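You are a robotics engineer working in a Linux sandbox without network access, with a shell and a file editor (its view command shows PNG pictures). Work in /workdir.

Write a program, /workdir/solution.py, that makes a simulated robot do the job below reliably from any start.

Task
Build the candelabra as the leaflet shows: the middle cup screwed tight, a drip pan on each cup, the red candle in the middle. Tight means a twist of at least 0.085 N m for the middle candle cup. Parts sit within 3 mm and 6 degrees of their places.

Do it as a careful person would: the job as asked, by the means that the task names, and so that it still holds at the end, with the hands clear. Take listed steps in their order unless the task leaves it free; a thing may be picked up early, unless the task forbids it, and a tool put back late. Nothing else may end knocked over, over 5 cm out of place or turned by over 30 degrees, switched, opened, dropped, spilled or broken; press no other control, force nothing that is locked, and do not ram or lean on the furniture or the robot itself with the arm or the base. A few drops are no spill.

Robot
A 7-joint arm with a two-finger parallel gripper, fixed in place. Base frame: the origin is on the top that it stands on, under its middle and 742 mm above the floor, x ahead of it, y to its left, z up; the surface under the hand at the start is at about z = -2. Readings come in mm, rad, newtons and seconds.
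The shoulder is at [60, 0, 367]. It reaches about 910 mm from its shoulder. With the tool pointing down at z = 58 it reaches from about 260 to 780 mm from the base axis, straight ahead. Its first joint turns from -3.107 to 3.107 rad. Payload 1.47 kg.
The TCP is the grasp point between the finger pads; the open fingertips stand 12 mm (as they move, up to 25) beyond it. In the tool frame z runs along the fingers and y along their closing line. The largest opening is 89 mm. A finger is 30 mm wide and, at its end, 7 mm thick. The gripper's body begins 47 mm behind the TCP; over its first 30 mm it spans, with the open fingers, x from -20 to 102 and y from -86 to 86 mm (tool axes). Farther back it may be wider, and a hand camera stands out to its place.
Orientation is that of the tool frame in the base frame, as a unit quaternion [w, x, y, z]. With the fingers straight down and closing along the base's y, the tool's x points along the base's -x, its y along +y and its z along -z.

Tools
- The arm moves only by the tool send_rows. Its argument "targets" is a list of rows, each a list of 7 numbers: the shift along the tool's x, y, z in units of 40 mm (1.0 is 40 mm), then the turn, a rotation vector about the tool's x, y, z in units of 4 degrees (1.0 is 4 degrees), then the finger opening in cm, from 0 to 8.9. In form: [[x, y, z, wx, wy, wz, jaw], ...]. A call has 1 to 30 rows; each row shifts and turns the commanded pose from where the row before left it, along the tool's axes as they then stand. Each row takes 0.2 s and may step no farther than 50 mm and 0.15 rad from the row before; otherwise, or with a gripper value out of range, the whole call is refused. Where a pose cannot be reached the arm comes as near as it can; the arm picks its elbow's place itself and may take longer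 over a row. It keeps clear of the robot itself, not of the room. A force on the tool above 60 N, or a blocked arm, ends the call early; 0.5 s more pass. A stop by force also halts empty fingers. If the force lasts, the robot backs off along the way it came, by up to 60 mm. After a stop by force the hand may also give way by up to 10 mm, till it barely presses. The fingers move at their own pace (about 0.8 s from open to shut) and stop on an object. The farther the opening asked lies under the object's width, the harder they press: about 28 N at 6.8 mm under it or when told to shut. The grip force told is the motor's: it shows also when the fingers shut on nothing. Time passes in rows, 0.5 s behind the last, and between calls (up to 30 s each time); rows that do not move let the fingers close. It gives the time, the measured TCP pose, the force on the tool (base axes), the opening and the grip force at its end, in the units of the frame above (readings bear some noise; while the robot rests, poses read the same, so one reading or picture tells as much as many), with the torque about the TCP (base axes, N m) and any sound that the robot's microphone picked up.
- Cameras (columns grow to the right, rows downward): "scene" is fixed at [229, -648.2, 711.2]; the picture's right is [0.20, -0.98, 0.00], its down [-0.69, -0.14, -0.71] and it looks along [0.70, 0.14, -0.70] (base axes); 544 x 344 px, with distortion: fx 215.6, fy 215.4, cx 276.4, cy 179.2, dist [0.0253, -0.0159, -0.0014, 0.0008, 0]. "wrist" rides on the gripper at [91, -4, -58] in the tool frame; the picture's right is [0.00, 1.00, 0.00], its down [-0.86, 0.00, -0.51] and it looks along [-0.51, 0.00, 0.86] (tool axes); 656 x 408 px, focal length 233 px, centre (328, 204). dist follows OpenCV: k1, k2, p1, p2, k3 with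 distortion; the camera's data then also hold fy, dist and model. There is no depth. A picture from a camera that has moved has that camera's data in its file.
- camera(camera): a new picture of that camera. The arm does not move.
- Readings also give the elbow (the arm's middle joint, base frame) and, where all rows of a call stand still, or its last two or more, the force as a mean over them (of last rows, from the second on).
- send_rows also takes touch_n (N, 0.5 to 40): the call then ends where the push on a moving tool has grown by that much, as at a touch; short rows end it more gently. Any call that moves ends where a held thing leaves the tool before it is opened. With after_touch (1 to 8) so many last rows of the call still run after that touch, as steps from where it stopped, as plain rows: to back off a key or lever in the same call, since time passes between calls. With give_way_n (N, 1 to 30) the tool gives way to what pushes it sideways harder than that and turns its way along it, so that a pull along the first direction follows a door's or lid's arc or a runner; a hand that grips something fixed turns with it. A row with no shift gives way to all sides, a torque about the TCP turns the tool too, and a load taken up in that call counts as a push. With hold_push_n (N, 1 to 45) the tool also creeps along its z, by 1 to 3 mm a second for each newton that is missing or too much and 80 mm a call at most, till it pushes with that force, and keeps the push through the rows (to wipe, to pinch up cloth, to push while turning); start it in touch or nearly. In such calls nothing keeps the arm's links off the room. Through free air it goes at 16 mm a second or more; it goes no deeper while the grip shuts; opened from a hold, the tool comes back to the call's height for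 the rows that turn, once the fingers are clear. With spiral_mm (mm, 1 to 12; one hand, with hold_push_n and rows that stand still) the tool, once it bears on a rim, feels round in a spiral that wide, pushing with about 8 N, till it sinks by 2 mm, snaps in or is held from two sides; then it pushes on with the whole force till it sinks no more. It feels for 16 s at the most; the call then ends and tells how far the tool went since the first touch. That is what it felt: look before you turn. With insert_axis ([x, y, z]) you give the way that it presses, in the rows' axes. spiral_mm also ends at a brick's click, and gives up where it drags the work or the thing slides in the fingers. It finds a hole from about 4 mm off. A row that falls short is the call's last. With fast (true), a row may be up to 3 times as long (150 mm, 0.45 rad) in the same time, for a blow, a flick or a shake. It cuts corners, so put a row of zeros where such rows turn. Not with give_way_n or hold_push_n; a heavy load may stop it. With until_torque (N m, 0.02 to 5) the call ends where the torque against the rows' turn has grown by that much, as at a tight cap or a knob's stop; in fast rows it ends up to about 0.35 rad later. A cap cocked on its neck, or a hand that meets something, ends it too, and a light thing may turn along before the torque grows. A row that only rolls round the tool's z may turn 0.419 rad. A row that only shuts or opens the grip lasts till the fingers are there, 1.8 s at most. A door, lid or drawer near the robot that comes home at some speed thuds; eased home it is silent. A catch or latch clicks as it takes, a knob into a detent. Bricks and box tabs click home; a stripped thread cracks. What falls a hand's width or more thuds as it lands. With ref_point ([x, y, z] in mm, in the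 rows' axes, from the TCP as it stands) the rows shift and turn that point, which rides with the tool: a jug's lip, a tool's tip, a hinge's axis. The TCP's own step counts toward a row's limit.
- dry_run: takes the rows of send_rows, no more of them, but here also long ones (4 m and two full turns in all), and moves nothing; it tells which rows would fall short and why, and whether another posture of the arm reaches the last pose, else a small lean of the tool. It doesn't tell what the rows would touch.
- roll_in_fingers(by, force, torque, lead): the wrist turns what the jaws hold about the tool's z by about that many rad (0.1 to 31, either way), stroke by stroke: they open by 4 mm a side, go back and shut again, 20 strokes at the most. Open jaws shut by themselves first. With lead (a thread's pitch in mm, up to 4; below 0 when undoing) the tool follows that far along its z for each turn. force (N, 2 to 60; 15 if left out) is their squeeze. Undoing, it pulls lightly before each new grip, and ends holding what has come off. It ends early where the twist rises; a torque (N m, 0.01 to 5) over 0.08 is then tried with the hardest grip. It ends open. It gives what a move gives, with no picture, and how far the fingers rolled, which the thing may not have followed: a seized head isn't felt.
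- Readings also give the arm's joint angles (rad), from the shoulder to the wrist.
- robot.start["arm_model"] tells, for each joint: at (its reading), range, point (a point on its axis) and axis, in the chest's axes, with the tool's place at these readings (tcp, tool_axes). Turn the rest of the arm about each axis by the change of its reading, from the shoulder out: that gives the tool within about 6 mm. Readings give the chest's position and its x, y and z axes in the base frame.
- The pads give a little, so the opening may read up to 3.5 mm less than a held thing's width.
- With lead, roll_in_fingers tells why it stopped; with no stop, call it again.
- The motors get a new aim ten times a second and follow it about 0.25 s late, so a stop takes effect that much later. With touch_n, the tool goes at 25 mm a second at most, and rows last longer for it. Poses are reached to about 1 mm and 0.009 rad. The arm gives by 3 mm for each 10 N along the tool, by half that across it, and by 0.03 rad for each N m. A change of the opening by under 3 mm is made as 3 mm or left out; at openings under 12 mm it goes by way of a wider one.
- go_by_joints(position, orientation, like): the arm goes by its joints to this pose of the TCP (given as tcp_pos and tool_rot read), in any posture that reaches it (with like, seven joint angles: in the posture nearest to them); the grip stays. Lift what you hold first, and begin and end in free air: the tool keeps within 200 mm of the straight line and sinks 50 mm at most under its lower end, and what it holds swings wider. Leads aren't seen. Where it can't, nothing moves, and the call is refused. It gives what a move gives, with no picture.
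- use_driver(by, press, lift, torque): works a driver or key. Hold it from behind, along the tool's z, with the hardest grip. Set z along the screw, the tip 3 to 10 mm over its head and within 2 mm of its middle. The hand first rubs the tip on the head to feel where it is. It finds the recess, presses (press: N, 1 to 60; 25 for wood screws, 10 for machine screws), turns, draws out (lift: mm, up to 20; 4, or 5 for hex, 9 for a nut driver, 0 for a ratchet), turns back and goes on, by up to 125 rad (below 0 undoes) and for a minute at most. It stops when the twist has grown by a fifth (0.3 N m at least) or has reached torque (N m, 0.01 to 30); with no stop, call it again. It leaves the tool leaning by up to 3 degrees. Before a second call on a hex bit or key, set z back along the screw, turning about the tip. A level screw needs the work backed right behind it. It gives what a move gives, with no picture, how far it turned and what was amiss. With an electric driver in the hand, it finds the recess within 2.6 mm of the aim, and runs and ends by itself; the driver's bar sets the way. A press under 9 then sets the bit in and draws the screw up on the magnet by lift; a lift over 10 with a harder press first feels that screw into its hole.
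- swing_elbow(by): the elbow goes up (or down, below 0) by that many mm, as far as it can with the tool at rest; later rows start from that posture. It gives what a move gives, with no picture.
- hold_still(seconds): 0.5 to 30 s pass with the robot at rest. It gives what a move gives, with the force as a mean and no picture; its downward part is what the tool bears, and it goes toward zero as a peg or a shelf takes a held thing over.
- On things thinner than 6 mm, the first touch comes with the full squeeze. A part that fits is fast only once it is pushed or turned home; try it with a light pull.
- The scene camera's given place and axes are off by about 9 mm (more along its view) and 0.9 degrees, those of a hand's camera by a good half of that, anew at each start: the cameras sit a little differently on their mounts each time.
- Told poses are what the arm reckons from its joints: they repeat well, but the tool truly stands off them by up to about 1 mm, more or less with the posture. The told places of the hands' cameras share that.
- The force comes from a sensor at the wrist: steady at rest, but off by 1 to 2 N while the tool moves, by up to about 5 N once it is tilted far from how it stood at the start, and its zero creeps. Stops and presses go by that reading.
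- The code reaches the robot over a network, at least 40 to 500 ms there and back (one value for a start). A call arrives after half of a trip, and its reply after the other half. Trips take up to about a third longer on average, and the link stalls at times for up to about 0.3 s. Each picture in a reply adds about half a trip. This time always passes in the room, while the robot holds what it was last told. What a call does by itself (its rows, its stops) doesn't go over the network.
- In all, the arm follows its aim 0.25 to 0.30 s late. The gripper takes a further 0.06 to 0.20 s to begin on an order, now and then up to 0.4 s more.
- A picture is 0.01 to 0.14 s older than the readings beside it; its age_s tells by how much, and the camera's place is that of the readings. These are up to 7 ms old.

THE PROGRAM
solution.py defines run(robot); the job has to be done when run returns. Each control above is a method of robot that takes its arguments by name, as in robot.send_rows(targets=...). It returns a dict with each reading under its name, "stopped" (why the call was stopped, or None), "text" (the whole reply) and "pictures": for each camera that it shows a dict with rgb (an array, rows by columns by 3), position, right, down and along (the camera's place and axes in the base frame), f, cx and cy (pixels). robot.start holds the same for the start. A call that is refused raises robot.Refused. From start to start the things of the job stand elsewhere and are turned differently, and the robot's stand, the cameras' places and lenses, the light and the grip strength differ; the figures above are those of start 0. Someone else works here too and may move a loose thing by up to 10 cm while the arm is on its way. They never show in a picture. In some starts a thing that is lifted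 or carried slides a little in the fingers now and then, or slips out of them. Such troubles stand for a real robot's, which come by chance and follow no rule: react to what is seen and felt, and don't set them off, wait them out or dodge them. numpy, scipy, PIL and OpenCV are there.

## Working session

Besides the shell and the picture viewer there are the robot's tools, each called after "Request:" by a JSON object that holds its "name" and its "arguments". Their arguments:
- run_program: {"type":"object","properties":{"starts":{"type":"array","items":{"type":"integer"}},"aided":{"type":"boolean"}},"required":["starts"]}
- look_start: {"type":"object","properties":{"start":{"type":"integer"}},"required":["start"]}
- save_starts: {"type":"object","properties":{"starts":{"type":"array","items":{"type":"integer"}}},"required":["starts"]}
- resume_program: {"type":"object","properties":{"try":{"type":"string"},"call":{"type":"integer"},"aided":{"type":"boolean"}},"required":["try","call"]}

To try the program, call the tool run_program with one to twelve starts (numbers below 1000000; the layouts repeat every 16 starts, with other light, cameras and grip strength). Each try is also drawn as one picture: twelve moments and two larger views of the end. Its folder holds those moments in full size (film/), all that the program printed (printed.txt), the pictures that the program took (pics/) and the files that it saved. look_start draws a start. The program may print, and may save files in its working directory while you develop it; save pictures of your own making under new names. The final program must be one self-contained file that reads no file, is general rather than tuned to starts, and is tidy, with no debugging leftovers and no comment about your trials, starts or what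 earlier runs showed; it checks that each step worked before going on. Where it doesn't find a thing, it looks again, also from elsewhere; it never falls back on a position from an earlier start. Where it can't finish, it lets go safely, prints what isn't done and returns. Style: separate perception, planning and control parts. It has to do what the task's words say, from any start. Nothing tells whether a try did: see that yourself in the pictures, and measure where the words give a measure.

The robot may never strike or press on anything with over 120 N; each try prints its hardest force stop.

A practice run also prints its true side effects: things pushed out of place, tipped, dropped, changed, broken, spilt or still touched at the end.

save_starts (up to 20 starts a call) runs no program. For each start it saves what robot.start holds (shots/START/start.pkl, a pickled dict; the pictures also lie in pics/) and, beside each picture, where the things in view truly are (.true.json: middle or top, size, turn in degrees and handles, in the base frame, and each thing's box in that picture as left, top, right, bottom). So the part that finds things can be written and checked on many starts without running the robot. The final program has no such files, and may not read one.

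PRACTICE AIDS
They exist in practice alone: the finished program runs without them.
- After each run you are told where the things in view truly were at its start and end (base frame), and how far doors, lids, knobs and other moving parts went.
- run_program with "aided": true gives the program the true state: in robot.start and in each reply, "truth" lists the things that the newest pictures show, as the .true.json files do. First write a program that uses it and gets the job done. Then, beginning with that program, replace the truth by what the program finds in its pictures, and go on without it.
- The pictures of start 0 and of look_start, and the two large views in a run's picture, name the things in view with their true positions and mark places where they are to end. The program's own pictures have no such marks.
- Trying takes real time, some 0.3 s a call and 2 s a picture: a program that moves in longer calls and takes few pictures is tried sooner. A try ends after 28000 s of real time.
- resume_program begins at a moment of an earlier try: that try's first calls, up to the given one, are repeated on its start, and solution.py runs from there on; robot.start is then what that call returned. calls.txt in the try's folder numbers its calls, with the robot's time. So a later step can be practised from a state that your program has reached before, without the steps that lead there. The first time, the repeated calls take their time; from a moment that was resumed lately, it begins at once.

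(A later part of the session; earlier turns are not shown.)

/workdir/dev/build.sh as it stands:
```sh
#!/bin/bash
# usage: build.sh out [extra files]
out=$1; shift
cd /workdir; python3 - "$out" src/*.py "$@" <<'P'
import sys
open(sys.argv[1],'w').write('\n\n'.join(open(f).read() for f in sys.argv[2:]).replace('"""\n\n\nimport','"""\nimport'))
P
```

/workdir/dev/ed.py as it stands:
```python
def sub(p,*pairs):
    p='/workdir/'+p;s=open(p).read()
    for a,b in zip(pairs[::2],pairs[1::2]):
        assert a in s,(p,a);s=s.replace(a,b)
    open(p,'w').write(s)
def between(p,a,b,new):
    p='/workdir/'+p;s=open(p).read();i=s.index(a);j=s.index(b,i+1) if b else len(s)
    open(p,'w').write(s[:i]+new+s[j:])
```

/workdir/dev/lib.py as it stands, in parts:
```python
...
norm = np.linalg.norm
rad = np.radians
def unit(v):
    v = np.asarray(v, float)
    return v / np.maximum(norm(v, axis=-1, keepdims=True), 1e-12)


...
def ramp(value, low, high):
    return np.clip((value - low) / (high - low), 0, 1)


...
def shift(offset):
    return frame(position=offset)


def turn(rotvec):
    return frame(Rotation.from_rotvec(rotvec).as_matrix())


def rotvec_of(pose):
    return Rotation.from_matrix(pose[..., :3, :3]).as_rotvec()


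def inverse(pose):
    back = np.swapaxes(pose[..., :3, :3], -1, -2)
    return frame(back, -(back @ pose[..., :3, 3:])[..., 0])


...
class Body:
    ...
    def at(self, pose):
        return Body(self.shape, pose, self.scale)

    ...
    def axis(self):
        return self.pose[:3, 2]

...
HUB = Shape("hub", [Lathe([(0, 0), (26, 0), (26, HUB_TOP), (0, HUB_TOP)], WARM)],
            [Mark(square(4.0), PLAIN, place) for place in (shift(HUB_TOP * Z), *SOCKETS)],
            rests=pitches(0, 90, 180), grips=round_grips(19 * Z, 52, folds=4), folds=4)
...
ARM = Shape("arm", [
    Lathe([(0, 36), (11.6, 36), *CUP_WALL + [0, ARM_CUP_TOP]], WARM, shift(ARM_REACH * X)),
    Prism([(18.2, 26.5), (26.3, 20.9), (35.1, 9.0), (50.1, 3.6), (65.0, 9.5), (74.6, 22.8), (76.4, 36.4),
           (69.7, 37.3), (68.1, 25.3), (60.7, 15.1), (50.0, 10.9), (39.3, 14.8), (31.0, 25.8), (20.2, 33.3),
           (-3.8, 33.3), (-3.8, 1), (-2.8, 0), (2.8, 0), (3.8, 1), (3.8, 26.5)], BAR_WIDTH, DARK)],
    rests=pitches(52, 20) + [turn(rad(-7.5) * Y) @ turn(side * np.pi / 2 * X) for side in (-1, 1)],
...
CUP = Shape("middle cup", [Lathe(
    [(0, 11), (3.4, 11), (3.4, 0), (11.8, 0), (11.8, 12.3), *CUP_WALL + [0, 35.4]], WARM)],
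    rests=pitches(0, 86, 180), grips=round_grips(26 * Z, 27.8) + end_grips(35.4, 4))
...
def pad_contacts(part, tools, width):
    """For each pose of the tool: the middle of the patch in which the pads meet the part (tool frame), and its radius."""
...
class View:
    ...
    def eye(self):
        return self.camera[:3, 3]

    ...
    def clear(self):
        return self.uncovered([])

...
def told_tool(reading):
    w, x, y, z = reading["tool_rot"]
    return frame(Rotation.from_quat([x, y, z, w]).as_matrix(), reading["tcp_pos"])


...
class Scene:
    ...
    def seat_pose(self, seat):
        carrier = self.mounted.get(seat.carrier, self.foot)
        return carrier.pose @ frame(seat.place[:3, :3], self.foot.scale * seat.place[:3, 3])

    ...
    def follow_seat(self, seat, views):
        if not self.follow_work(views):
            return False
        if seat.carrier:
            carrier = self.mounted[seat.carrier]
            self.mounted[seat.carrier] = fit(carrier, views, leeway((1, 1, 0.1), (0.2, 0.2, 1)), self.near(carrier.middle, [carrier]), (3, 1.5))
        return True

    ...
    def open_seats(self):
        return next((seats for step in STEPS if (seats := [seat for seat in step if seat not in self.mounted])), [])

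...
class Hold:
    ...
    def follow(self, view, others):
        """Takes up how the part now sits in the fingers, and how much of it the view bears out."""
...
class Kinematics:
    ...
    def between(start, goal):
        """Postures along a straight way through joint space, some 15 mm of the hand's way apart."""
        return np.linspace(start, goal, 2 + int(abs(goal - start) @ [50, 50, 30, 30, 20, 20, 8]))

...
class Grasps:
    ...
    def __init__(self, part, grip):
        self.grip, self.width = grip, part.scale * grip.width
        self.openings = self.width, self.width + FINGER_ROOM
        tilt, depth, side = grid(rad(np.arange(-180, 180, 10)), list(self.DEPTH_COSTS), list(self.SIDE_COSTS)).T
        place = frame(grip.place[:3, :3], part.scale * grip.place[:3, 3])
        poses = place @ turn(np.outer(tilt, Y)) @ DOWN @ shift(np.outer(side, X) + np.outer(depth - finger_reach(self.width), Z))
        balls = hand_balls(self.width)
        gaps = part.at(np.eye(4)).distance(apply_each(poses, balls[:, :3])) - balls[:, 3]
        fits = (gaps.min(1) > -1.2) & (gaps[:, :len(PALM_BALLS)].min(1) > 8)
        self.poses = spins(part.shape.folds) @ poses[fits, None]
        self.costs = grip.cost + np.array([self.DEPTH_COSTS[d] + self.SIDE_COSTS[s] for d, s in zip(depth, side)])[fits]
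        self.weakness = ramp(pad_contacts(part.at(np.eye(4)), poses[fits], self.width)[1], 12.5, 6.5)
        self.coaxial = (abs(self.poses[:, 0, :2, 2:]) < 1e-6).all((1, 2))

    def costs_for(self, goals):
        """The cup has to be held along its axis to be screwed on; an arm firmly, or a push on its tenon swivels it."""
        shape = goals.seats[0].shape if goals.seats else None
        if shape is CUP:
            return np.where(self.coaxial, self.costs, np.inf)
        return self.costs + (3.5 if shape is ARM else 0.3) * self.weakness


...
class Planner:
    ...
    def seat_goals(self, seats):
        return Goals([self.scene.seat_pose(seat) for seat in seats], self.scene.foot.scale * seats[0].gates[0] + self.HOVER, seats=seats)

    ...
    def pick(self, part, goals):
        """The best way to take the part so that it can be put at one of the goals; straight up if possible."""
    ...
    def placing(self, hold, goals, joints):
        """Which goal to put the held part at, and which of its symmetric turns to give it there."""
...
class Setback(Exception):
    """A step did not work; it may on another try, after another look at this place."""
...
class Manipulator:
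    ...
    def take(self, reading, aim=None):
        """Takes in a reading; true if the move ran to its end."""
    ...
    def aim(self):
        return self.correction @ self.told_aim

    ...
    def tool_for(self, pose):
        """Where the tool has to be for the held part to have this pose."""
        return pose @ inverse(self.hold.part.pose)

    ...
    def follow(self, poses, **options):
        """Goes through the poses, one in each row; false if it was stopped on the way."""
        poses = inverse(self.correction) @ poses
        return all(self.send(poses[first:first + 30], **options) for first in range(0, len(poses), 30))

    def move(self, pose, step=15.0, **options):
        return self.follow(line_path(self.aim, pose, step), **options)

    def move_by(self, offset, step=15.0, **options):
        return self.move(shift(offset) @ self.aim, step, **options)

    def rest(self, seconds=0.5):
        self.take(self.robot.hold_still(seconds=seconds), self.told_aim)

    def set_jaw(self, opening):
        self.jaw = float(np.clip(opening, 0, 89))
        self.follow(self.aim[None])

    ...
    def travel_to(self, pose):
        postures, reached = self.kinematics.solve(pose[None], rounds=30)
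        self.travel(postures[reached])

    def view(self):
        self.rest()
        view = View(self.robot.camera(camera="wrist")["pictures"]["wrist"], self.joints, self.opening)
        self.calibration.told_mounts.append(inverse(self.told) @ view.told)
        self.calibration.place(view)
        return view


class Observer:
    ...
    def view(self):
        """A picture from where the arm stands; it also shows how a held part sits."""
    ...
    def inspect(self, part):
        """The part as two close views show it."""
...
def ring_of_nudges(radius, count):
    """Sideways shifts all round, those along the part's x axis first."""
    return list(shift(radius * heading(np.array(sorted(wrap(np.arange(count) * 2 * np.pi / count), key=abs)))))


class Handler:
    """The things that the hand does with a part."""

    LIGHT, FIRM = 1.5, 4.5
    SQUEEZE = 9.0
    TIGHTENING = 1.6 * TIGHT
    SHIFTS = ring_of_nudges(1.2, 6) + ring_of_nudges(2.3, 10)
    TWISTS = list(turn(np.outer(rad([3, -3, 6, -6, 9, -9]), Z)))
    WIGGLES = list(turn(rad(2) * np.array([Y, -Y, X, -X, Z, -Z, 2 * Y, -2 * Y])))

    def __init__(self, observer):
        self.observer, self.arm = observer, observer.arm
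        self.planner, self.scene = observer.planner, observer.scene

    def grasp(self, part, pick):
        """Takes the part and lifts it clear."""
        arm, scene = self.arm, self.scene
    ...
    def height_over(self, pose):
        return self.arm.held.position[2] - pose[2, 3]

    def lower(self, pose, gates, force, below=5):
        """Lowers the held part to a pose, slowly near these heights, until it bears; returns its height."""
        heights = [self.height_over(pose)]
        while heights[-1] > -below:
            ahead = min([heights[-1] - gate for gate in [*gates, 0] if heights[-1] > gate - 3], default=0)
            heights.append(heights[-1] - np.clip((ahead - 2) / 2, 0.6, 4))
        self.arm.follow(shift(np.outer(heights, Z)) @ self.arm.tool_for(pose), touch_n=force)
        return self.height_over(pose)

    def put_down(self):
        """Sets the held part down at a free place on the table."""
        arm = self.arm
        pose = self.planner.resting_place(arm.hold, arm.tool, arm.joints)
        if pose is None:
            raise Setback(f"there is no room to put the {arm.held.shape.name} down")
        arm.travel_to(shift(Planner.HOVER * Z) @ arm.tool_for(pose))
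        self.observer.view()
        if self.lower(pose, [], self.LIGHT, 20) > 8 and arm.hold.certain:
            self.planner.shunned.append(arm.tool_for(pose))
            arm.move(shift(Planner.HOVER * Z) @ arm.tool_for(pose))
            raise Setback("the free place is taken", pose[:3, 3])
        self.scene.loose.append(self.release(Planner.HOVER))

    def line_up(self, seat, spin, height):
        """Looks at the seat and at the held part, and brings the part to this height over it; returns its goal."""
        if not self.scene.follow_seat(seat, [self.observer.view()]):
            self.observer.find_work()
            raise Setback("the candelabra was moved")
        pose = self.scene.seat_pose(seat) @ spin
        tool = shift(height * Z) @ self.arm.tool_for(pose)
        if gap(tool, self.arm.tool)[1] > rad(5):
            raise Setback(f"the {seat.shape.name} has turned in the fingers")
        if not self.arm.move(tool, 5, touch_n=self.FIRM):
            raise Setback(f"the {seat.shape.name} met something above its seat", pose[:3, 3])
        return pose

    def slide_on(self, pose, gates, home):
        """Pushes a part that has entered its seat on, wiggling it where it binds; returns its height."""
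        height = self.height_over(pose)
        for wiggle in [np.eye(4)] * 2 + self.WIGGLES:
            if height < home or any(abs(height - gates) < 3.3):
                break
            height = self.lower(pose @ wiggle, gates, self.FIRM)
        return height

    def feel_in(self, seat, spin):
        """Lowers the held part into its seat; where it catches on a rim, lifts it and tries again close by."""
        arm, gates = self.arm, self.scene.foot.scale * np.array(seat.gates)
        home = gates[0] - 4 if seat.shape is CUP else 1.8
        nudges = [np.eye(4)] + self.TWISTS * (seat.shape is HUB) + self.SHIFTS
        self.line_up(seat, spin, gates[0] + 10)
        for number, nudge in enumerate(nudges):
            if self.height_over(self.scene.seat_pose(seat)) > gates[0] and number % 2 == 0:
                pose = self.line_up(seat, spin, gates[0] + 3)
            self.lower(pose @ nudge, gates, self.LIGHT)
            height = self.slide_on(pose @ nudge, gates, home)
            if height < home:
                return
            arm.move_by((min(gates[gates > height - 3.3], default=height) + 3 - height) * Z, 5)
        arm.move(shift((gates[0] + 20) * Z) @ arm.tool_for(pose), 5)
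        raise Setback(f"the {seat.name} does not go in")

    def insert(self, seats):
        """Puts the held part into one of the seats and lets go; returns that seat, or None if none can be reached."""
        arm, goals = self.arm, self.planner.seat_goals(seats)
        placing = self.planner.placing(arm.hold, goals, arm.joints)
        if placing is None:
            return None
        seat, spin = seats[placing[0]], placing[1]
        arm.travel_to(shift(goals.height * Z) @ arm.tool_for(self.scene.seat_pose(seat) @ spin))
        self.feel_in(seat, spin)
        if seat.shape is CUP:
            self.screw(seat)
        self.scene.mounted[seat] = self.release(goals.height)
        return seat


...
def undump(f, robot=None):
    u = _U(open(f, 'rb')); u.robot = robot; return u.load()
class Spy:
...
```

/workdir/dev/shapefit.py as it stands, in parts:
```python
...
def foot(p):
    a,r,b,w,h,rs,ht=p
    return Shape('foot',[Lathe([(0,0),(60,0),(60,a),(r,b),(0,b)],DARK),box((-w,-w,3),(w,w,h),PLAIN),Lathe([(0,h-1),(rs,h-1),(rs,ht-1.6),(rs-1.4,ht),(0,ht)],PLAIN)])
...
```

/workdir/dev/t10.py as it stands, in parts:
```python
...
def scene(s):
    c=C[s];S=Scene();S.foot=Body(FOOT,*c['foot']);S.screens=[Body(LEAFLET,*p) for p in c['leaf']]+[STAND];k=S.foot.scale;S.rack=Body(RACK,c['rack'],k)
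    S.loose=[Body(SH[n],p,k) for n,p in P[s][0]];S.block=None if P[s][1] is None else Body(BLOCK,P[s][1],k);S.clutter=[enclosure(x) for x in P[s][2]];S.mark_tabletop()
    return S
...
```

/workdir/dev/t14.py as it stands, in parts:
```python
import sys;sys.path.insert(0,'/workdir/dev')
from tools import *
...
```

```bash
cd /workdir && grep -n -A14 " roll " runs/012_start11/log.txt | grep -v "^.*chest\|elbow\|joint angles" | cut -c1-260 | head -60; ls runs/012_start11/v | grep state | tr '\n' ' '; grep "=== advance" runs/012_start11/log.txt | cut -c1-60 | head -12
```

```text
585:[379]     roll {'by': 31, 'force': 20, 'torque': 0.12, 'lead': 2.0} t=660 p=[ 453.1 -107.3  168.1] F=[-0.6  0.1  1.3] w=43.2  {'fingers rolled': 18.326, 'strokes': 7} clock: 660.5
586-tcp_pos: [453.1, -107.3, 168.1]
587-tool_rot: [-0.004, -0.116, 0.993, 0.002]
588-ft_force: [-0.6, 0.1, 1.3]
589-mean force: [-0.7, -0.02, 1.21]
590-torque: [-0.02, -0.11, 0.0]
591-gripper_width: 43.2
592-gripper_force: 0.0
597-fingers rolled: 18.326
598-strokes: 7
599-[380]     hold  t=662 p=[ 453.1 -107.3  168.1] F=[-0.8  0.   1. ] w=43.2   
--
601:[382]     roll {'by': 31, 'force': 20, 'torque': 0.12, 'lead': 2.0} t=722 p=[ 452.7 -107.4  165.7] F=[-0.5 -0.4  1.2] w=42.4  {'fingers rolled': 15.708, 'strokes': 6} clock: 721.9
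602-tcp_pos: [452.7, -107.4, 165.7]
603-tool_rot: [0.002, -0.113, 0.994, 0.004]
604-ft_force: [-0.5, -0.4, 1.2]
605-mean force: [-0.57, -0.32, 1.07]
606-torque: [0.06, -0.08, 0.01]
607-gripper_width: 42.4
608-gripper_force: 0.1
613-fingers rolled: 15.708
614-strokes: 6
615-[383]     hold  t=723 p=[ 452.7 -107.4  165.7] F=[-0.5 -0.2  1. ] w=42.4   
--
617:[385]     roll {'by': 31, 'force': 20, 'torque': 0.12, 'lead': 2.0} t=744 p=[ 452.7 -107.4  165.5] F=[-0.7 -0.4  0.7] w=42.4 the twist at the wrist rose to the torque asked for {'fingers rolled': 0.035, 'strokes': 2} clock: 743.5
618-tcp_pos: [452.7, -107.4, 165.5]
619-tool_rot: [-0.003, 1.0, -0.017, 0.001]
620-ft_force: [-0.7, -0.4, 0.7]
621-mean force: [-0.54, -0.16, 0.76]
622-torque: [0.04, -0.12, 0.01]
623-gripper_width: 42.4
624-gripper_force: 0.0
629-fingers rolled: 0.035
630-strokes: 2
631-stopped: the twist at the wrist rose to the torque asked for
state131.pkl state172.pkl state210.pkl state248.pkl state288.pkl state324.pkl state350.pkl state395.pkl state429.pkl state463.pkl state499.pkl state537.pkl state57.pkl state573.pkl state609.pkl state646.pkl state686.pkl state723.pkl state94.pkl [57] === advance [[column]] real=83 cpu=28
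[94] === advance [[hub]] real=118 cpu=30
[131] === advance [[first arm second arm third arm fourth ar
[172] === advance [[first arm second arm fourth arm]] real=2
[210] === advance [[first arm second arm]] real=289 cpu=35
[248] === advance [[first arm]] real=323 cpu=37
[288] === advance [[collar]] real=385 cpu=38
[324] === advance [[middle cup]] real=420 cpu=39
[350] === advance [[middle cup]] real=456 cpu=40
[395] === advance [[drip pan on the first arm drip pan on th
[429] === advance [[drip pan on the first arm drip pan on th
[463] === advance [[drip pan on the second arm drip pan on t
```

```bash
cd /workdir && cat > /tmp/p.py <<'E'
import sys; sys.path.insert(0,'/workdir/dev')
from ed import *
sub('src/50_manipulator.py','''    def rest(self, seconds=0.5):
        self.take(self.robot.hold_still(seconds=seconds), self.told_aim)
''','''    def rest(self):
        """Lets the tool settle; it then stands within half a step of the controller from its aim."""
        reading = self.robot.hold_still(seconds=0.5)
        lag = inverse(told_tool(reading)) @ self.told_aim
        self.take(reading, told_tool(reading) @ shift(lag[:3, 3].clip(-0.5, 0.5)) @ turn(rotvec_of(lag).clip(-0.0045, 0.0045)))
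''')
sub('src/54_handler.py','SHIFTS = ring_of_nudges(1.2, 6) + ring_of_nudges(2.3, 10)','SHIFTS = ring_of_nudges(1.4, 6) + ring_of_nudges(2.8, 8)')
between('src/54_handler.py','    def lower(','    def put_down','''    def lower(self, pose, gates, force, below=5):
        """Lowers the held part to a pose, slowly near these heights, until it bears; returns its height."""
        heights = [self.height_over(pose)]
        while heights[-1] > -below:
            leeway_down = min(abs(heights[-1] - gate + 1) for gate in [*gates, 0])
            heights.append(heights[-1] - np.clip((leeway_down - 3) / 2, 0.6, 3))
        self.arm.follow(shift(np.outer(heights, Z)) @ self.arm.tool_for(pose), touch_n=force)
        return self.height_over(pose)

''')
between('src/54_handler.py','    def slide_on(','    def insert','''    def slide_on(self, pose, gates, home):
        """Lowers the part until it is home or on a rim; where it binds, gives way to the side and wiggles it."""
        hanging = self.arm.force
        height = self.lower(pose, gates, self.LIGHT)
        for wiggle in [np.eye(4)] * 3 + self.WIGGLES:
            if height < home or any(abs(height - gates - 1) < 2.1):
                break
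            sideways = (self.arm.force - hanging) * [1, 1, 0]
            pose = shift(0.6 * unit(sideways) * (norm(sideways) > 0.9)) @ pose
            height = self.lower(pose @ wiggle, gates, self.FIRM)
        return height

    def feel_in(self, seat, spin):
        """Lowers the held part into its seat; where it catches on a rim, lifts it and tries again close by."""
        arm, gates = self.arm, self.scene.foot.scale * np.array(seat.gates)
        gate, home = gates[0], gates[0] - 4 if seat.shape is CUP else 1.8
        self.line_up(seat, spin, gate + 10)
        for nudge in [np.eye(4)] * 2 + self.TWISTS * (seat.shape is HUB) + self.SHIFTS:
            pose = self.line_up(seat, spin @ nudge, gate + 3)
            height = self.slide_on(pose, gates, home)
            if height < home:
                return
            gate = min(gates[gates > height - 3.1], default=height)
            arm.move_by((gate + 3 - height) * Z, 5)
        arm.move_by((gates[0] - gate + 20) * Z, 5)
        raise Setback(f"the {seat.name} does not go in")

''')
E
python3 /tmp/p.py
cat > dev/e9.py <<'E'
def run(robot):
    r = Spy(robot); b = undump('/workdir/runs/012_start7/v/state235.pkl', r); arm, S, ob = b.arm, b.scene, b.observer
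    arm.take(r.hold_still(seconds=0.5)); b.planner.shunned = []; H = Handler(ob); seats = S.open_seats()
    part = max((x for x in S.loose if x.shape is ARM), key=lambda x: x.axis[2]); arm.set_jaw(89)
    part = ob.inspect(part); goals = b.planner.seat_goals(seats); H.grasp(part, b.planner.pick(part, goals))
    goal, spin = b.planner.placing(arm.hold, goals, arm.joints); seat = seats[goal]; g = S.foot.scale * seat.gates[0]
    arm.travel_to(shift(goals.height * Z) @ arm.tool_for(S.seat_pose(seat)))
    hs = []; low = H.lower
    def lower(*a): hs.append(low(*a)); return hs[-1]
    H.lower = lower
    for e in [(0,0,0,0,0),(1,0,0,0,0),(-1,0,0,0,0),(0,1,0,0,0),(0,-1,0,0,0),(0,0,0,2.4,0),(0,0,0,-2.4,0),(0,0,2,0,0),(0,0,-2,0,0),(0,0,0,0,3),(0,0,0,0,-3),(2,0,0,0,0),(0,2,0,0,0),(-2,0,0,0,0),(0,0,0,0,0)]:
        hs.clear(); p0 = arm.hold.part.pose; f0 = S.foot.position; t0 = arm.reading['clock']
        try: H.feel_in(seat, shift([*e[:2], 0]) @ turn(rad(np.array(e[2:], float))))
        except Setback as x: print(x)
        arm.move_by((g + 10 - H.height_over(S.seat_pose(seat))) * Z, 5); S.follow_seat(seat, [ob.view()])
        arm.move(shift((g + 10) * Z) @ arm.tool_for(S.seat_pose(seat)))
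        print(e, np.array(hs).round(1), 'pivot', np.degrees(rotvec_of(inverse(p0) @ arm.hold.part.pose))[1].round(1), 'foot', (S.foot.position - f0)[:2].round(1), round(arm.reading['clock'] - t0))
E
dev/build.sh dev/lib.py dev/debug.py; dev/build.sh solution.py dev/debug.py dev/e9.py; python3 -c "import solution"
```

```text
(no output)
```

Request:
{"name": "resume_program", "arguments": {"try": "012_start7", "call": 235, "aided": true}}

```text
start 7: the program ran to its end; ended at 751 s after 227 calls; force stops 0; side effects: candle arm3 is still touched; picture: runs/019_start7/film.png
truly, at the start (base frame, mm): candelabra foot middle [389.0, 87.0, 61.0], turned -34.0 degrees; wooden column middle [568.0, -151.0, 14.0], turned 153.0 degrees; brass hub middle [545.0, -8.0, 7.0], turned -34.0 degrees; candle arm middle [351.0, -19.0, 24.0], turned 138.0 degrees; candle arm middle [366.0, -376.0, 24.0], turned -114.0 degrees; candle arm middle [186.0, -156.0, 24.0], turned -23.0 degrees; candle arm middle [291.0, -117.0, 33.0], turned -129.0 degrees; flanged wooden collar middle [589.0, -94.0, 7.0], turned -115.0 degrees; drip pan middle [684.0, 1.0, 0.0], turned 3.0 degrees; green candle middle [567.0, 245.0, 52.0], turned 150.0 degrees; drip pan middle [793.0, 182.0, 0.0], turned 13.0 degrees; green candle middle [608.0, 265.0, 52.0], turned -54.0 degrees; drip pan middle [762.0, 291.0, 0.0], turned -125.0 degrees; green candle middle [649.0, 285.0, 52.0], turned -45.0 degrees; drip pan middle [625.0, 144.0, 0.0], turned -162.0 degrees; green candle middle [485.0, 205.0, 52.0], turned -107.0 degrees
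truly, at the end (base frame, mm): candelabra foot middle [393.0, 91.0, 61.0], turned -32.0 degrees; wooden column middle [393.0, 91.0, 29.0], turned -169.0 degrees; brass hub middle [393.0, 91.0, 65.0], turned 58.0 degrees; candle arm middle [341.0, 123.0, 91.0], turned 147.0 degrees; candle arm middle [360.0, 40.0, 81.0], turned -122.0 degrees; candle arm middle [443.0, 59.0, 121.0], turned -32.0 degrees; flanged wooden collar middle [589.0, -94.0, 7.0], turned -115.0 degrees; drip pan middle [684.0, 1.0, 0.0], turned 3.0 degrees; green candle middle [567.0, 245.0, 52.0], turned 150.0 degrees; drip pan middle [793.0, 182.0, 0.0], turned 13.0 degrees; green candle middle [608.0, 265.0, 52.0], turned -54.0 degrees; drip pan middle [762.0, 291.0, 0.0], turned -125.0 degrees; green candle middle [649.0, 285.0, 52.0], turned -45.0 degrees; drip pan middle [625.0, 144.0, 0.0], turned -162.0 degrees; green candle middle [485.0, 205.0, 52.0], turned -107.0 degrees; drip pan middle [703.0, 118.0, 0.0], turned -34.0 degrees
(0, 0, 0, 0, 0) [24.8 -0.4] pivot -0.2 foot [2.2 4.7] 21
(1, 0, 0, 0, 0) [25.4 -0.8] pivot 0.3 foot [-0.1  0.9] 19
(-1, 0, 0, 0, 0) [26.3 26.1 24.5 15.4 15.2 16.  -0.9] pivot 0.5 foot [-1.6  1.4] 30
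(0, 1, 0, 0, 0) [26.7 27.  27.4 25.1 -0.7] pivot 0.4 foot [-0.3  0.1] 36
(0, -1, 0, 0, 0) [24.5 -0.4] pivot 0.1 foot [-0.2  0.4] 19
(0, 0, 0, 2.4, 0) [24.7 17.9 17.5 17.4 17.5 -0.2] pivot -0.2 foot [-0.5  0.4] 24
(0, 0, 0, -2.4, 0) [23.4 -1.6] pivot 1.6 foot [-0.2  0.8] 19
(0, 0, 2, 0, 0) [25.4 -0.9] pivot 0.5 foot [-0.5  0.7] 19
(0, 0, -2, 0, 0) [15.5  1.8] pivot 0.4 foot [0.2 0.2] 18
(0, 0, 0, 0, 3) [24.6 -4.7] pivot 43.9 foot [ 4.3 -2.6] 21
the arm met something above its seat
(0, 0, 0, 0, -3) [] pivot 0.1 foot [ 0.4 -0.4] 8
the arm met something above its seat
(2, 0, 0, 0, 0) [] pivot -0.0 foot [1.  0.4] 8
the arm met something above its seat
(0, 2, 0, 0, 0) [] pivot 0.0 foot [0.4 0. ] 8
the arm met something above its seat
(-2, 0, 0, 0, 0) [] pivot 0.1 foot [-0.2 -0.2] 8
the arm met something above its seat
(0, 0, 0, 0, 0) [] pivot -0.0 foot [0.2 0.3] 8
```

```bash
cd /workdir && grep -E "lower|touch_n': (1.5|4.5)\}.*stopped|hold 0.[0-9]+ moved .*deg \[[^]]*[0-9][0-9]\.[0-9]" runs/019_start7/log.txt | sed -e 's/send n=[0-9]* sum=\[[^]]*\]//' -e "s/: TOUCH.*//" -e "s/'touch_n'//" | cut -c1-130 | sed -n 9,70p
```

```text
[60]      {: 1.5} t=533 p=[429.1  63.  111.5] F=[ 0.3 -0.3  0. ] w=7.9 stopped in row 10
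[60] lower  -> 26.30 at 1.5 N dev=[0.07 0.37] rel=[16.82  0.7 ] 
[65]      {: 1.5} t=539 p=[429.   62.6 111.2] F=[ 0.  -0.5 -0.6] w=7.9 stopped in row 10
[65] lower  -> 26.09 at 1.5 N dev=[-0.01  0.26] rel=[16.74  0.59] 
[66]      {: 4.5} t=541 p=[428.6  62.9 109.6] F=[ 0.1 -0.1 -0.9] w=7.9 stopped in row 7
[66] lower  -> 24.48 at 4.5 N dev=[-0.49  0.3 ] rel=[16.26  0.63] 
[67]      {: 4.5} t=544 p=[429.   62.9 100.6] F=[ 0.5 -1.2  0.5] w=7.9 stopped in row 12
[67] lower  -> 15.44 at 4.5 N dev=[-0.12  0.5 ] rel=[16.63  0.84] 
[68]      {: 4.5} t=546 p=[428.9  63.  100.4] F=[ 0.2 -1.   0.2] w=7.9 stopped in row 4
[68] lower  -> 15.24 at 4.5 N dev=[-0.26  0.53] rel=[16.49  0.87] 
[69]      {: 4.5} t=547 p=[429.6  62.5 100.3] F=[ 0.  -0.3  0.5] w=7.9 stopped in row 3
[69] lower  -> 15.95 at 4.5 N dev=[-0.24  0.31] rel=[16.51  0.65] 
[70]      {: 4.5} t=551 p=[427.6  63.6  84.8] F=[ 0.6 -0.8  1.1] w=7.9 stopped in row 16
[70] lower  -> -0.92 at 4.5 N dev=[-1.06  0.06] rel=[15.67  0.39] 
[81]      {: 1.5} t=563 p=[428.5  64.9 111.6] F=[-0.6 -1.8  0.5] w=7.9 stopped in row 9
[81] lower  -> 26.70 at 1.5 N dev=[0.   0.25] rel=[17.75  1.58] 
[86]      {: 1.5} t=569 p=[428.3  64.9 111.9] F=[ 0.1 -0.3 -0.6] w=7.9 stopped in row 9
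[86] lower  -> 27.00 at 1.5 N dev=[-0.13  0.09] rel=[17.63  1.43] 
[91]      {: 1.5} t=574 p=[429.5  64.8 112.5] F=[ 0.4 -0.2  0.5] w=7.9 stopped in row 10
[91] lower  -> 27.36 at 1.5 N dev=[-0.21  0.89] rel=[18.94  2.22] 
[96]      {: 1.5} t=581 p=[427.5  64.2 110.2] F=[ 0.  -0.8  0.2] w=7.9 stopped in row 12
[96] lower  -> 25.08 at 1.5 N dev=[-0.55  0.5 ] rel=[17.9   0.62] 
[97]      {: 4.5} t=586 p=[428.1  64.3  84.4] F=[ 0.3 -0.7  0.9] w=7.9 stopped in row 24
[97] lower  -> -0.72 at 4.5 N dev=[-0.09  0.97] rel=[18.36  1.09] 
[108]      {: 1.5} t=599 p=[427.3  64.2 109.4] F=[ 0.6 -0.6 -1. ] w=7.9 stopped in row 13
[108] lower  -> 24.49 at 1.5 N dev=[-0.14  1.03] rel=[17.62  0.36] 
[109]      {: 4.5} t=605 p=[427.7  64.   84.5] F=[ 0.9 -0.7  0.8] w=7.9 stopped in row 25
[109] lower  -> -0.45 at 4.5 N dev=[0.36 1.13] rel=[18.11  0.46] 
[120]      {: 1.5} t=618 p=[427.9  63.7 108.4] F=[ 0.2 -0.5 -0.8] w=7.9 stopped in row 13
[120] lower  -> 24.68 at 1.5 N dev=[-0.2  0.2] rel=[17.55  0.53] 
[121]      {: 4.5} t=621 p=[427.9  63.6 101.6] F=[ 0.  -0.8 -0.9] w=7.9 stopped in row 11
[121] lower  -> 17.88 at 4.5 N dev=[-0.14  0.11] rel=[17.61  0.44] 
[122]      {: 4.5} t=622 p=[428.1  63.8 101.3] F=[-0.5  0.2 -0.1] w=7.9 stopped in row 3
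[122] lower  -> 17.52 at 4.5 N dev=[-0.03  0.32] rel=[17.72  0.65] 
[123]      {: 4.5} t=624 p=[428.1  63.8 101.2] F=[0. 0. 0.] w=7.9 stopped in row 4
[123] lower  -> 17.42 at 4.5 N dev=[-0.02  0.4 ] rel=[17.73  0.73] 
[124]      {: 4.5} t=625 p=[429.3  63.3 100.1] F=[ 0.1 -0.6  0.3] w=7.9 stopped in row 3
[124] lower  -> 17.47 at 4.5 N dev=[0.16 0.41] rel=[17.88  0.74] 
[125]      {: 4.5} t=628 p=[427.   64.5  84.5] F=[ 0.5 -0.3  0.1] w=7.9 stopped in row 15
[125] lower  -> -0.24 at 4.5 N dev=[-0.34  0.16] rel=[17.41  0.49] 
[136]      {: 1.5} t=642 p=[425.7  65.9 109.4] F=[-0.2 -0.6 -0.6] w=7.9 stopped in row 14
[136] lower  -> 23.39 at 1.5 N dev=[-0.05 -0.04] rel=[17.67  0.29] 
[137]      {: 4.5} t=647 p=[426.4  66.2  84.4] F=[ 0.2 -1.3  1.1] w=7.9 stopped in row 24
[137] lower  -> -1.60 at 4.5 N dev=[0.38 0.57] rel=[18.1  0.9] 
[148]      {: 1.5} t=660 p=[425.1  65.8 110. ] F=[ 0.1 -1.   0.3] w=7.9 stopped in row 12
[148] lower  -> 25.36 at 1.5 N dev=[-0.22  0.42] rel=[17.53  0.73] 
[149]      {: 4.5} t=666 p=[425.9  66.3  83.8] F=[ 0.  -0.2  1. ] w=7.9 stopped in row 26
[149] lower  -> -0.91 at 4.5 N dev=[0.28 1.2 ] rel=[18.03  1.52] 
[160]      {: 1.5} t=680 p=[426.2  67.7 100.1] F=[-0.2 -0.3 -0.5] w=7.9 stopped in row 21
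[160] lower  -> 15.51 at 1.5 N dev=[ 0.29 -0.15] rel=[18.04  0.19] 
[161]      {: 4.5} t=684 p=[426.4  67.4  86.3] F=[-0.1 -1.2  1.3] w=7.9 stopped in row 14
[161] lower  -> 1.76 at 4.5 N dev=[ 0.57 -0.2 ] rel=[18.32  0.14] 
[172]      {: 1.5} t=696 p=[425.9  68.4 109.2] F=[-0.9 -0.1  0.9] w=7.9 stopped in row 11
[172] lower  -> 24.60 at 1.5 N dev=[-0.   -0.43] rel=[17.74 -1.03] 
[173] lower  -> -4.73 at 4.5 N dev=[ 0.34 -0.37] rel=[18.08 -0.96] 
[176] hold 0.87 moved [  7.7    0.06 -30.75] deg [ -0.03 -43.87  -0.1 ] <arm [447.37  55.92 114.24] s=1.029 tilt=42.7 yaw=-28.8 | 
[183]      {: 4.5} t=715 p=[421.6  68.8 105.5] F=[-1.  -0.9 -1.3] w=7.9 stopped in row 2
[193]      {: 4.5} t=723 p=[423.8  69.2 108. ] F=[-0.9 -0.8 -1.2] w=7.9 stopped in row 2
[203]      {: 4.5} t=731 p=[424.2  72.1 105.1] F=[-1.  -0.8 -1. ] w=7.9 stopped in row 2
[213]      {: 4.5} t=740 p=[422.2  71.5 104.5] F=[-0.1 -1.9 -0.8] w=7.9 stopped in row 2
[223]      {: 4.5} t=748 p=[423.2  70.5 104.3] F=[-1.9  0.  -1.3] w=7.9 stopped in row 2
```

```bash
cd /workdir
cat > /tmp/p.py <<'E'
import sys; sys.path.insert(0,'/workdir/dev')
from ed import *
sub('src/44_grasps.py','''        self.weakness = ramp(pad_contacts(part.at(np.eye(4)), poses[fits], self.width)[1], 12.5, 6.5)
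''','''        patches, radii = pad_contacts(part.at(np.eye(4)), poses[fits], self.width)
        held = inverse(poses[fits])
        self.costs += 0.3 * ramp(radii, 12.5, 6.5)
        self.leverage = abs(np.cross(held[:, :3, 3] - patches, held[:, :3, 2])[:, 1]) / np.maximum(radii, 1)
''','''        return self.costs + (3.5 if shape is ARM else 0.3) * self.weakness''','''        return self.costs + 4 * ramp(self.leverage, 2.5, 4.5) * (shape is ARM)''')
sub('src/54_handler.py','''    WIGGLES = list(turn(rad(2) * np.array([Y, -Y, X, -X, Z, -Z, 2 * Y, -2 * Y])))''',
'''    WIGGLES = [*turn(rad(2) * np.array([Y, -Y, X, -X, Z, -Z])), *ring_of_nudges(0.8, 4)]''',
'''            height = self.lower(pose @ wiggle, gates, self.FIRM)
''','''            height = self.lower(pose @ wiggle, gates, self.GENTLE if height > gates[0] - 6 else self.FIRM)
''','LIGHT, FIRM = 1.5, 4.5','LIGHT, GENTLE, FIRM = 1.5, 2.8, 6.0','touch_n=self.FIRM','touch_n=self.GENTLE')
E
python3 /tmp/p.py
sed -i 's/    part = ob.inspect(part); goals/    part = ob.inspect(part); b.planner.known_grasps[ARM] = [g for g in b.planner.grasps(ARM) if g.grip.round]; goals/' dev/e9.py
dev/build.sh dev/lib.py dev/debug.py; dev/build.sh solution.py dev/debug.py dev/e9.py; python3 -c "import solution"
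```

```text
(no output)
```

Request:
{"name": "resume_program", "arguments": {"try": "012_start7", "call": 235, "aided": true}}

```text
start 7: the program ran to its end; ended at 1580 s after 839 calls; force stops 0; side effects: candle arm3 is still touched; picture: runs/020_start7/film.png
truly, at the start (base frame, mm): candelabra foot middle [389.0, 87.0, 61.0], turned -34.0 degrees; wooden column middle [568.0, -151.0, 14.0], turned 153.0 degrees; brass hub middle [545.0, -8.0, 7.0], turned -34.0 degrees; candle arm middle [351.0, -19.0, 24.0], turned 138.0 degrees; candle arm middle [366.0, -376.0, 24.0], turned -114.0 degrees; candle arm middle [186.0, -156.0, 24.0], turned -23.0 degrees; candle arm middle [291.0, -117.0, 33.0], turned -129.0 degrees; flanged wooden collar middle [589.0, -94.0, 7.0], turned -115.0 degrees; drip pan middle [684.0, 1.0, 0.0], turned 3.0 degrees; green candle middle [567.0, 245.0, 52.0], turned 150.0 degrees; drip pan middle [793.0, 182.0, 0.0], turned 13.0 degrees; green candle middle [608.0, 265.0, 52.0], turned -54.0 degrees; drip pan middle [762.0, 291.0, 0.0], turned -125.0 degrees; green candle middle [649.0, 285.0, 52.0], turned -45.0 degrees; drip pan middle [625.0, 144.0, 0.0], turned -162.0 degrees; green candle middle [485.0, 205.0, 52.0], turned -107.0 degrees
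truly, at the end (base frame, mm): candelabra foot middle [394.0, 78.0, 61.0], turned -27.0 degrees; wooden column middle [394.0, 78.0, 29.0], turned -163.0 degrees; brass hub middle [394.0, 78.0, 65.0], turned 63.0 degrees; candle arm middle [340.0, 105.0, 81.0], turned 153.0 degrees; candle arm middle [366.0, 24.0, 81.0], turned -117.0 degrees; candle arm middle [186.0, -156.0, 24.0], turned -23.0 degrees; candle arm middle [448.0, 50.0, 120.0], turned -27.0 degrees; flanged wooden collar middle [589.0, -94.0, 7.0], turned -115.0 degrees; drip pan middle [684.0, 1.0, 0.0], turned 3.0 degrees; green candle middle [567.0, 245.0, 52.0], turned 150.0 degrees; drip pan middle [793.0, 182.0, 0.0], turned 13.0 degrees; green candle middle [608.0, 265.0, 52.0], turned -54.0 degrees; drip pan middle [762.0, 291.0, 0.0], turned -125.0 degrees; green candle middle [649.0, 285.0, 52.0], turned -45.0 degrees; drip pan middle [625.0, 144.0, 0.0], turned -162.0 degrees; green candle middle [485.0, 205.0, 52.0], turned -107.0 degrees
(0, 0, 0, 0, 0) [25.6 -0. ] pivot 0.2 foot [3.4 3.6] 23
the fourth arm does not go in
(1, 0, 0, 0, 0) [28.5 28.4 28.5 28.6 28.5 28.1 27.3 26.9 28.5 28.5 28.5 28.4 28.4 28.3 26.3 26.4] pivot 0.4 foot [-0.  -0.3] 111
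(-1, 0, 0, 0, 0) [26.   0.6] pivot 0.0 foot [ 0.3 -0.4] 20
(0, 1, 0, 0, 0) [28.4 28.4 28.6 28.3 28.2 28.4 26.4 27.6 28.2 28.1 28.7 28.4 27.  28.4  0.6] pivot 0.1 foot [0.1 0.2] 109
(0, -1, 0, 0, 0) [28.  26.9 28.4 28.6 28.7 28.7 26.9  9.3  0.1] pivot 0.3 foot [-0.4  0. ] 66
(0, 0, 0, 2.4, 0) [27.6 28.1 28.6 28.6 28.6 28.6 26.5 17.6 13.2 11.9 10.9 10.4  0.9] pivot 0.2 foot [-0.1  0.3] 70
(0, 0, 0, -2.4, 0) [28.4 28.1 28.4 28.3 28.5 28.4 26.4 27.7 28.4 28.2 28.3 28.5 30.  28.7 24.1 20.6 11.1  0.4] pivot -1.2 foot [ 1.5 -3.1] 111
(0, 0, 2, 0, 0) [25.7 25.   9.4 -1.8] pivot 0.3 foot [-0.5 -0.9] 24
(0, 0, -2, 0, 0) [27.2 26.5 28.6 28.5 28.5 28.6 28.4 22.3  3.7  0.2] pivot 0.6 foot [0.2 0.1] 66
(0, 0, 0, 0, 3) [28.4 28.7 28.4 28.5 28.5 28.6 28.3 26.3 28.5 28.4 28.3 28.3 28.7 28.4 27.1 26.  26.  26.  26.1 25.9 25.8 25.9 26.1 25.9 20.2 -1.1] pivot -0.8 foot [ 3.9 -3.9] 128
(0, 0, 0, 0, -3) [28.6 27.2 28.4 28.6 28.4 27.7 26.8 26.1 24.6 15.5 -0.9] pivot 0.6 foot [-1.  -0.4] 68
(2, 0, 0, 0, 0) [28.7 28.4 28.5 28.6 28.4 28.7 28.5 28.5 28.4 28.5 28.5 28.4 28.5 28.3 28.7 25.1  1.5] pivot 0.2 foot [ 0.4 -0.4] 114
(0, 2, 0, 0, 0) [28.5 28.6 28.2 28.5 28.6 28.3 27.2 28.5 28.7 28.5 28.4 28.6 28.3 28.5 25.7  0.5] pivot -0.2 foot [-0.1 -0.5] 105
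(-2, 0, 0, 0, 0) [14.3 -0.6] pivot 0.3 foot [-1.3 -0.2] 21
(0, 0, 0, 0, 0) [28.4 28.5 28.4 28.6 28.5 28.5 26.4 26.   0.7] pivot 0.1 foot [ 0.  -0.7] 64
```

```bash
cd /workdir && grep -E "pick|lower|hold 0|follow_" runs/020_start7/log.txt | cut -c1-200 | sed -n 1,24p; python3 dev/vv.py 020_start7:7 
```

```text
[11] pick  -> Pick(cost=2.0 grip=[73.  0. 50.] at=[75.12  1.52 60.06] z=[ 0.   -0.17 -0.98] x=[ 0.    0.98 -0.17] way=[ 0.  0. 60.] seat)  
[25] hold 0.79 moved [ 0.2  -0.01 -0.12] deg [-0.04  0.07 -0.02] <arm [ 290.17 -116.71   92.97] s=1.029 tilt=2.7 yaw=-129.6 | candle arm err=[-0.83  0.29 -0.03] tilt=2 yaw=-129.0>
[30] hold 0.77 moved [ 0.05 -0.01  0.01] deg [ 0.   -0.15  0.09] <arm [435.2   48.23 166.49] s=1.029 tilt=1.4 yaw=-34.2 | candle arm err=[-0.8  -0.77  0.49] tilt=2 yaw=-34.0>
[30] follow_work [[v5]] -> True <foot [389.    86.96  60.92] s=1.029 tilt=0.0 yaw=57.1 | candelabra foot err=[-1.   -1.04 -0.08] tilt=0 yaw=-33.0> 
[30] follow_seat [fourth arm [v5]] -> True P[404.16  77.5   52.13] 
[33] hold 0.75 moved [-0.01 -0.05 -0.02] deg [ 0.02  0.09 -0.02] <arm [438.72  54.07 121.03] s=1.029 tilt=1.2 yaw=-33.2 | candle arm err=[-0.28 -0.93  0.03] tilt=2 yaw=-33.0>
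[33] follow_work [[v6]] -> True <foot [389.34  86.78  60.92] s=1.029 tilt=0.0 yaw=57.1 | candelabra foot err=[-0.66 -1.22 -0.08] tilt=0 yaw=-33.0> 
[33] follow_seat [fourth arm [v6]] -> True P[404.44  77.31  52.15] 
[35] lower  -> 25.65 at 1.5 N dev=[-1.   -0.47] rel=[16.82 -0.09] 
[36] lower  -> -0.02 at 2.8 N dev=[-0.06 -0.21] rel=[17.76  0.18] 
[39] hold 0.76 moved [-0.06 -0.19 -0.5 ] deg [ 0.13 -0.02 -0.22] <arm [438.71  53.93 121.08] s=1.029 tilt=0.9 yaw=-33.0 | candle arm err=[-0.29 -0.07  0.08] tilt=2 yaw=-33.0>
[39] follow_work [[v7]] -> True <foot [389.73  86.74  60.92] s=1.029 tilt=0.0 yaw=57.1 | candelabra foot err=[-0.27 -0.26 -0.08] tilt=0 yaw=-33.0> 
[39] follow_seat [fourth arm [v7]] -> True P[404.93  77.31  52.16] 
[42] hold 0.76 moved [-0.07 -0.08 -0.03] deg [ 0.06 -0.   -0.03] <arm [439.89  54.22 121.54] s=1.029 tilt=1.3 yaw=-33.0 | candle arm err=[-1.11 -0.78  0.54] tilt=2 yaw=-33.0>
[42] follow_work [[v8]] -> True <foot [389.42  86.63  60.92] s=1.029 tilt=0.0 yaw=57.1 | candelabra foot err=[-0.58 -0.37 -0.08] tilt=0 yaw=-33.0> 
[42] follow_seat [fourth arm [v8]] -> True P[404.59  77.19  52.17] 
[45] hold 0.77 moved [ 0.01 -0.03 -0.01] deg [0.02 0.01 0.01] <arm [439.65  53.33 120.95] s=1.029 tilt=1.3 yaw=-33.0 | candle arm err=[-0.35 -0.67 -0.05] tilt=2 yaw=-33.0>
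[45] follow_work [[v9]] -> True <foot [389.73  86.7   60.92] s=1.029 tilt=0.0 yaw=57.1 | candelabra foot err=[-0.27 -0.3  -0.08] tilt=0 yaw=-33.0> 
[45] follow_seat [fourth arm [v9]] -> True P[405.    77.31  52.18] 
[47] lower  -> 28.54 at 1.5 N dev=[ 0.18 -0.66] rel=[19.1  -0.19] 
[50] hold 0.74 moved [-0.06 -0.03 -0.06] deg [ 0.01  0.02 -0.07] <arm [440.65  52.83 114.09] s=1.029 tilt=1.3 yaw=-32.9 | candle arm err=[-0.35 -1.17  0.09] tilt=2 yaw=-33.0>
[50] follow_work [[v10]] -> True <foot [389.76  86.52  60.92] s=1.029 tilt=0.0 yaw=57.1 | candelabra foot err=[-0.24 -0.48 -0.08] tilt=0 yaw=-33.0> 
[50] follow_seat [fourth arm [v10]] -> True P[405.01  77.14  52.18] 
[52] lower  -> 28.41 at 1.5 N dev=[ 0.02 -0.62] rel=[18.91 -0.15] 
```

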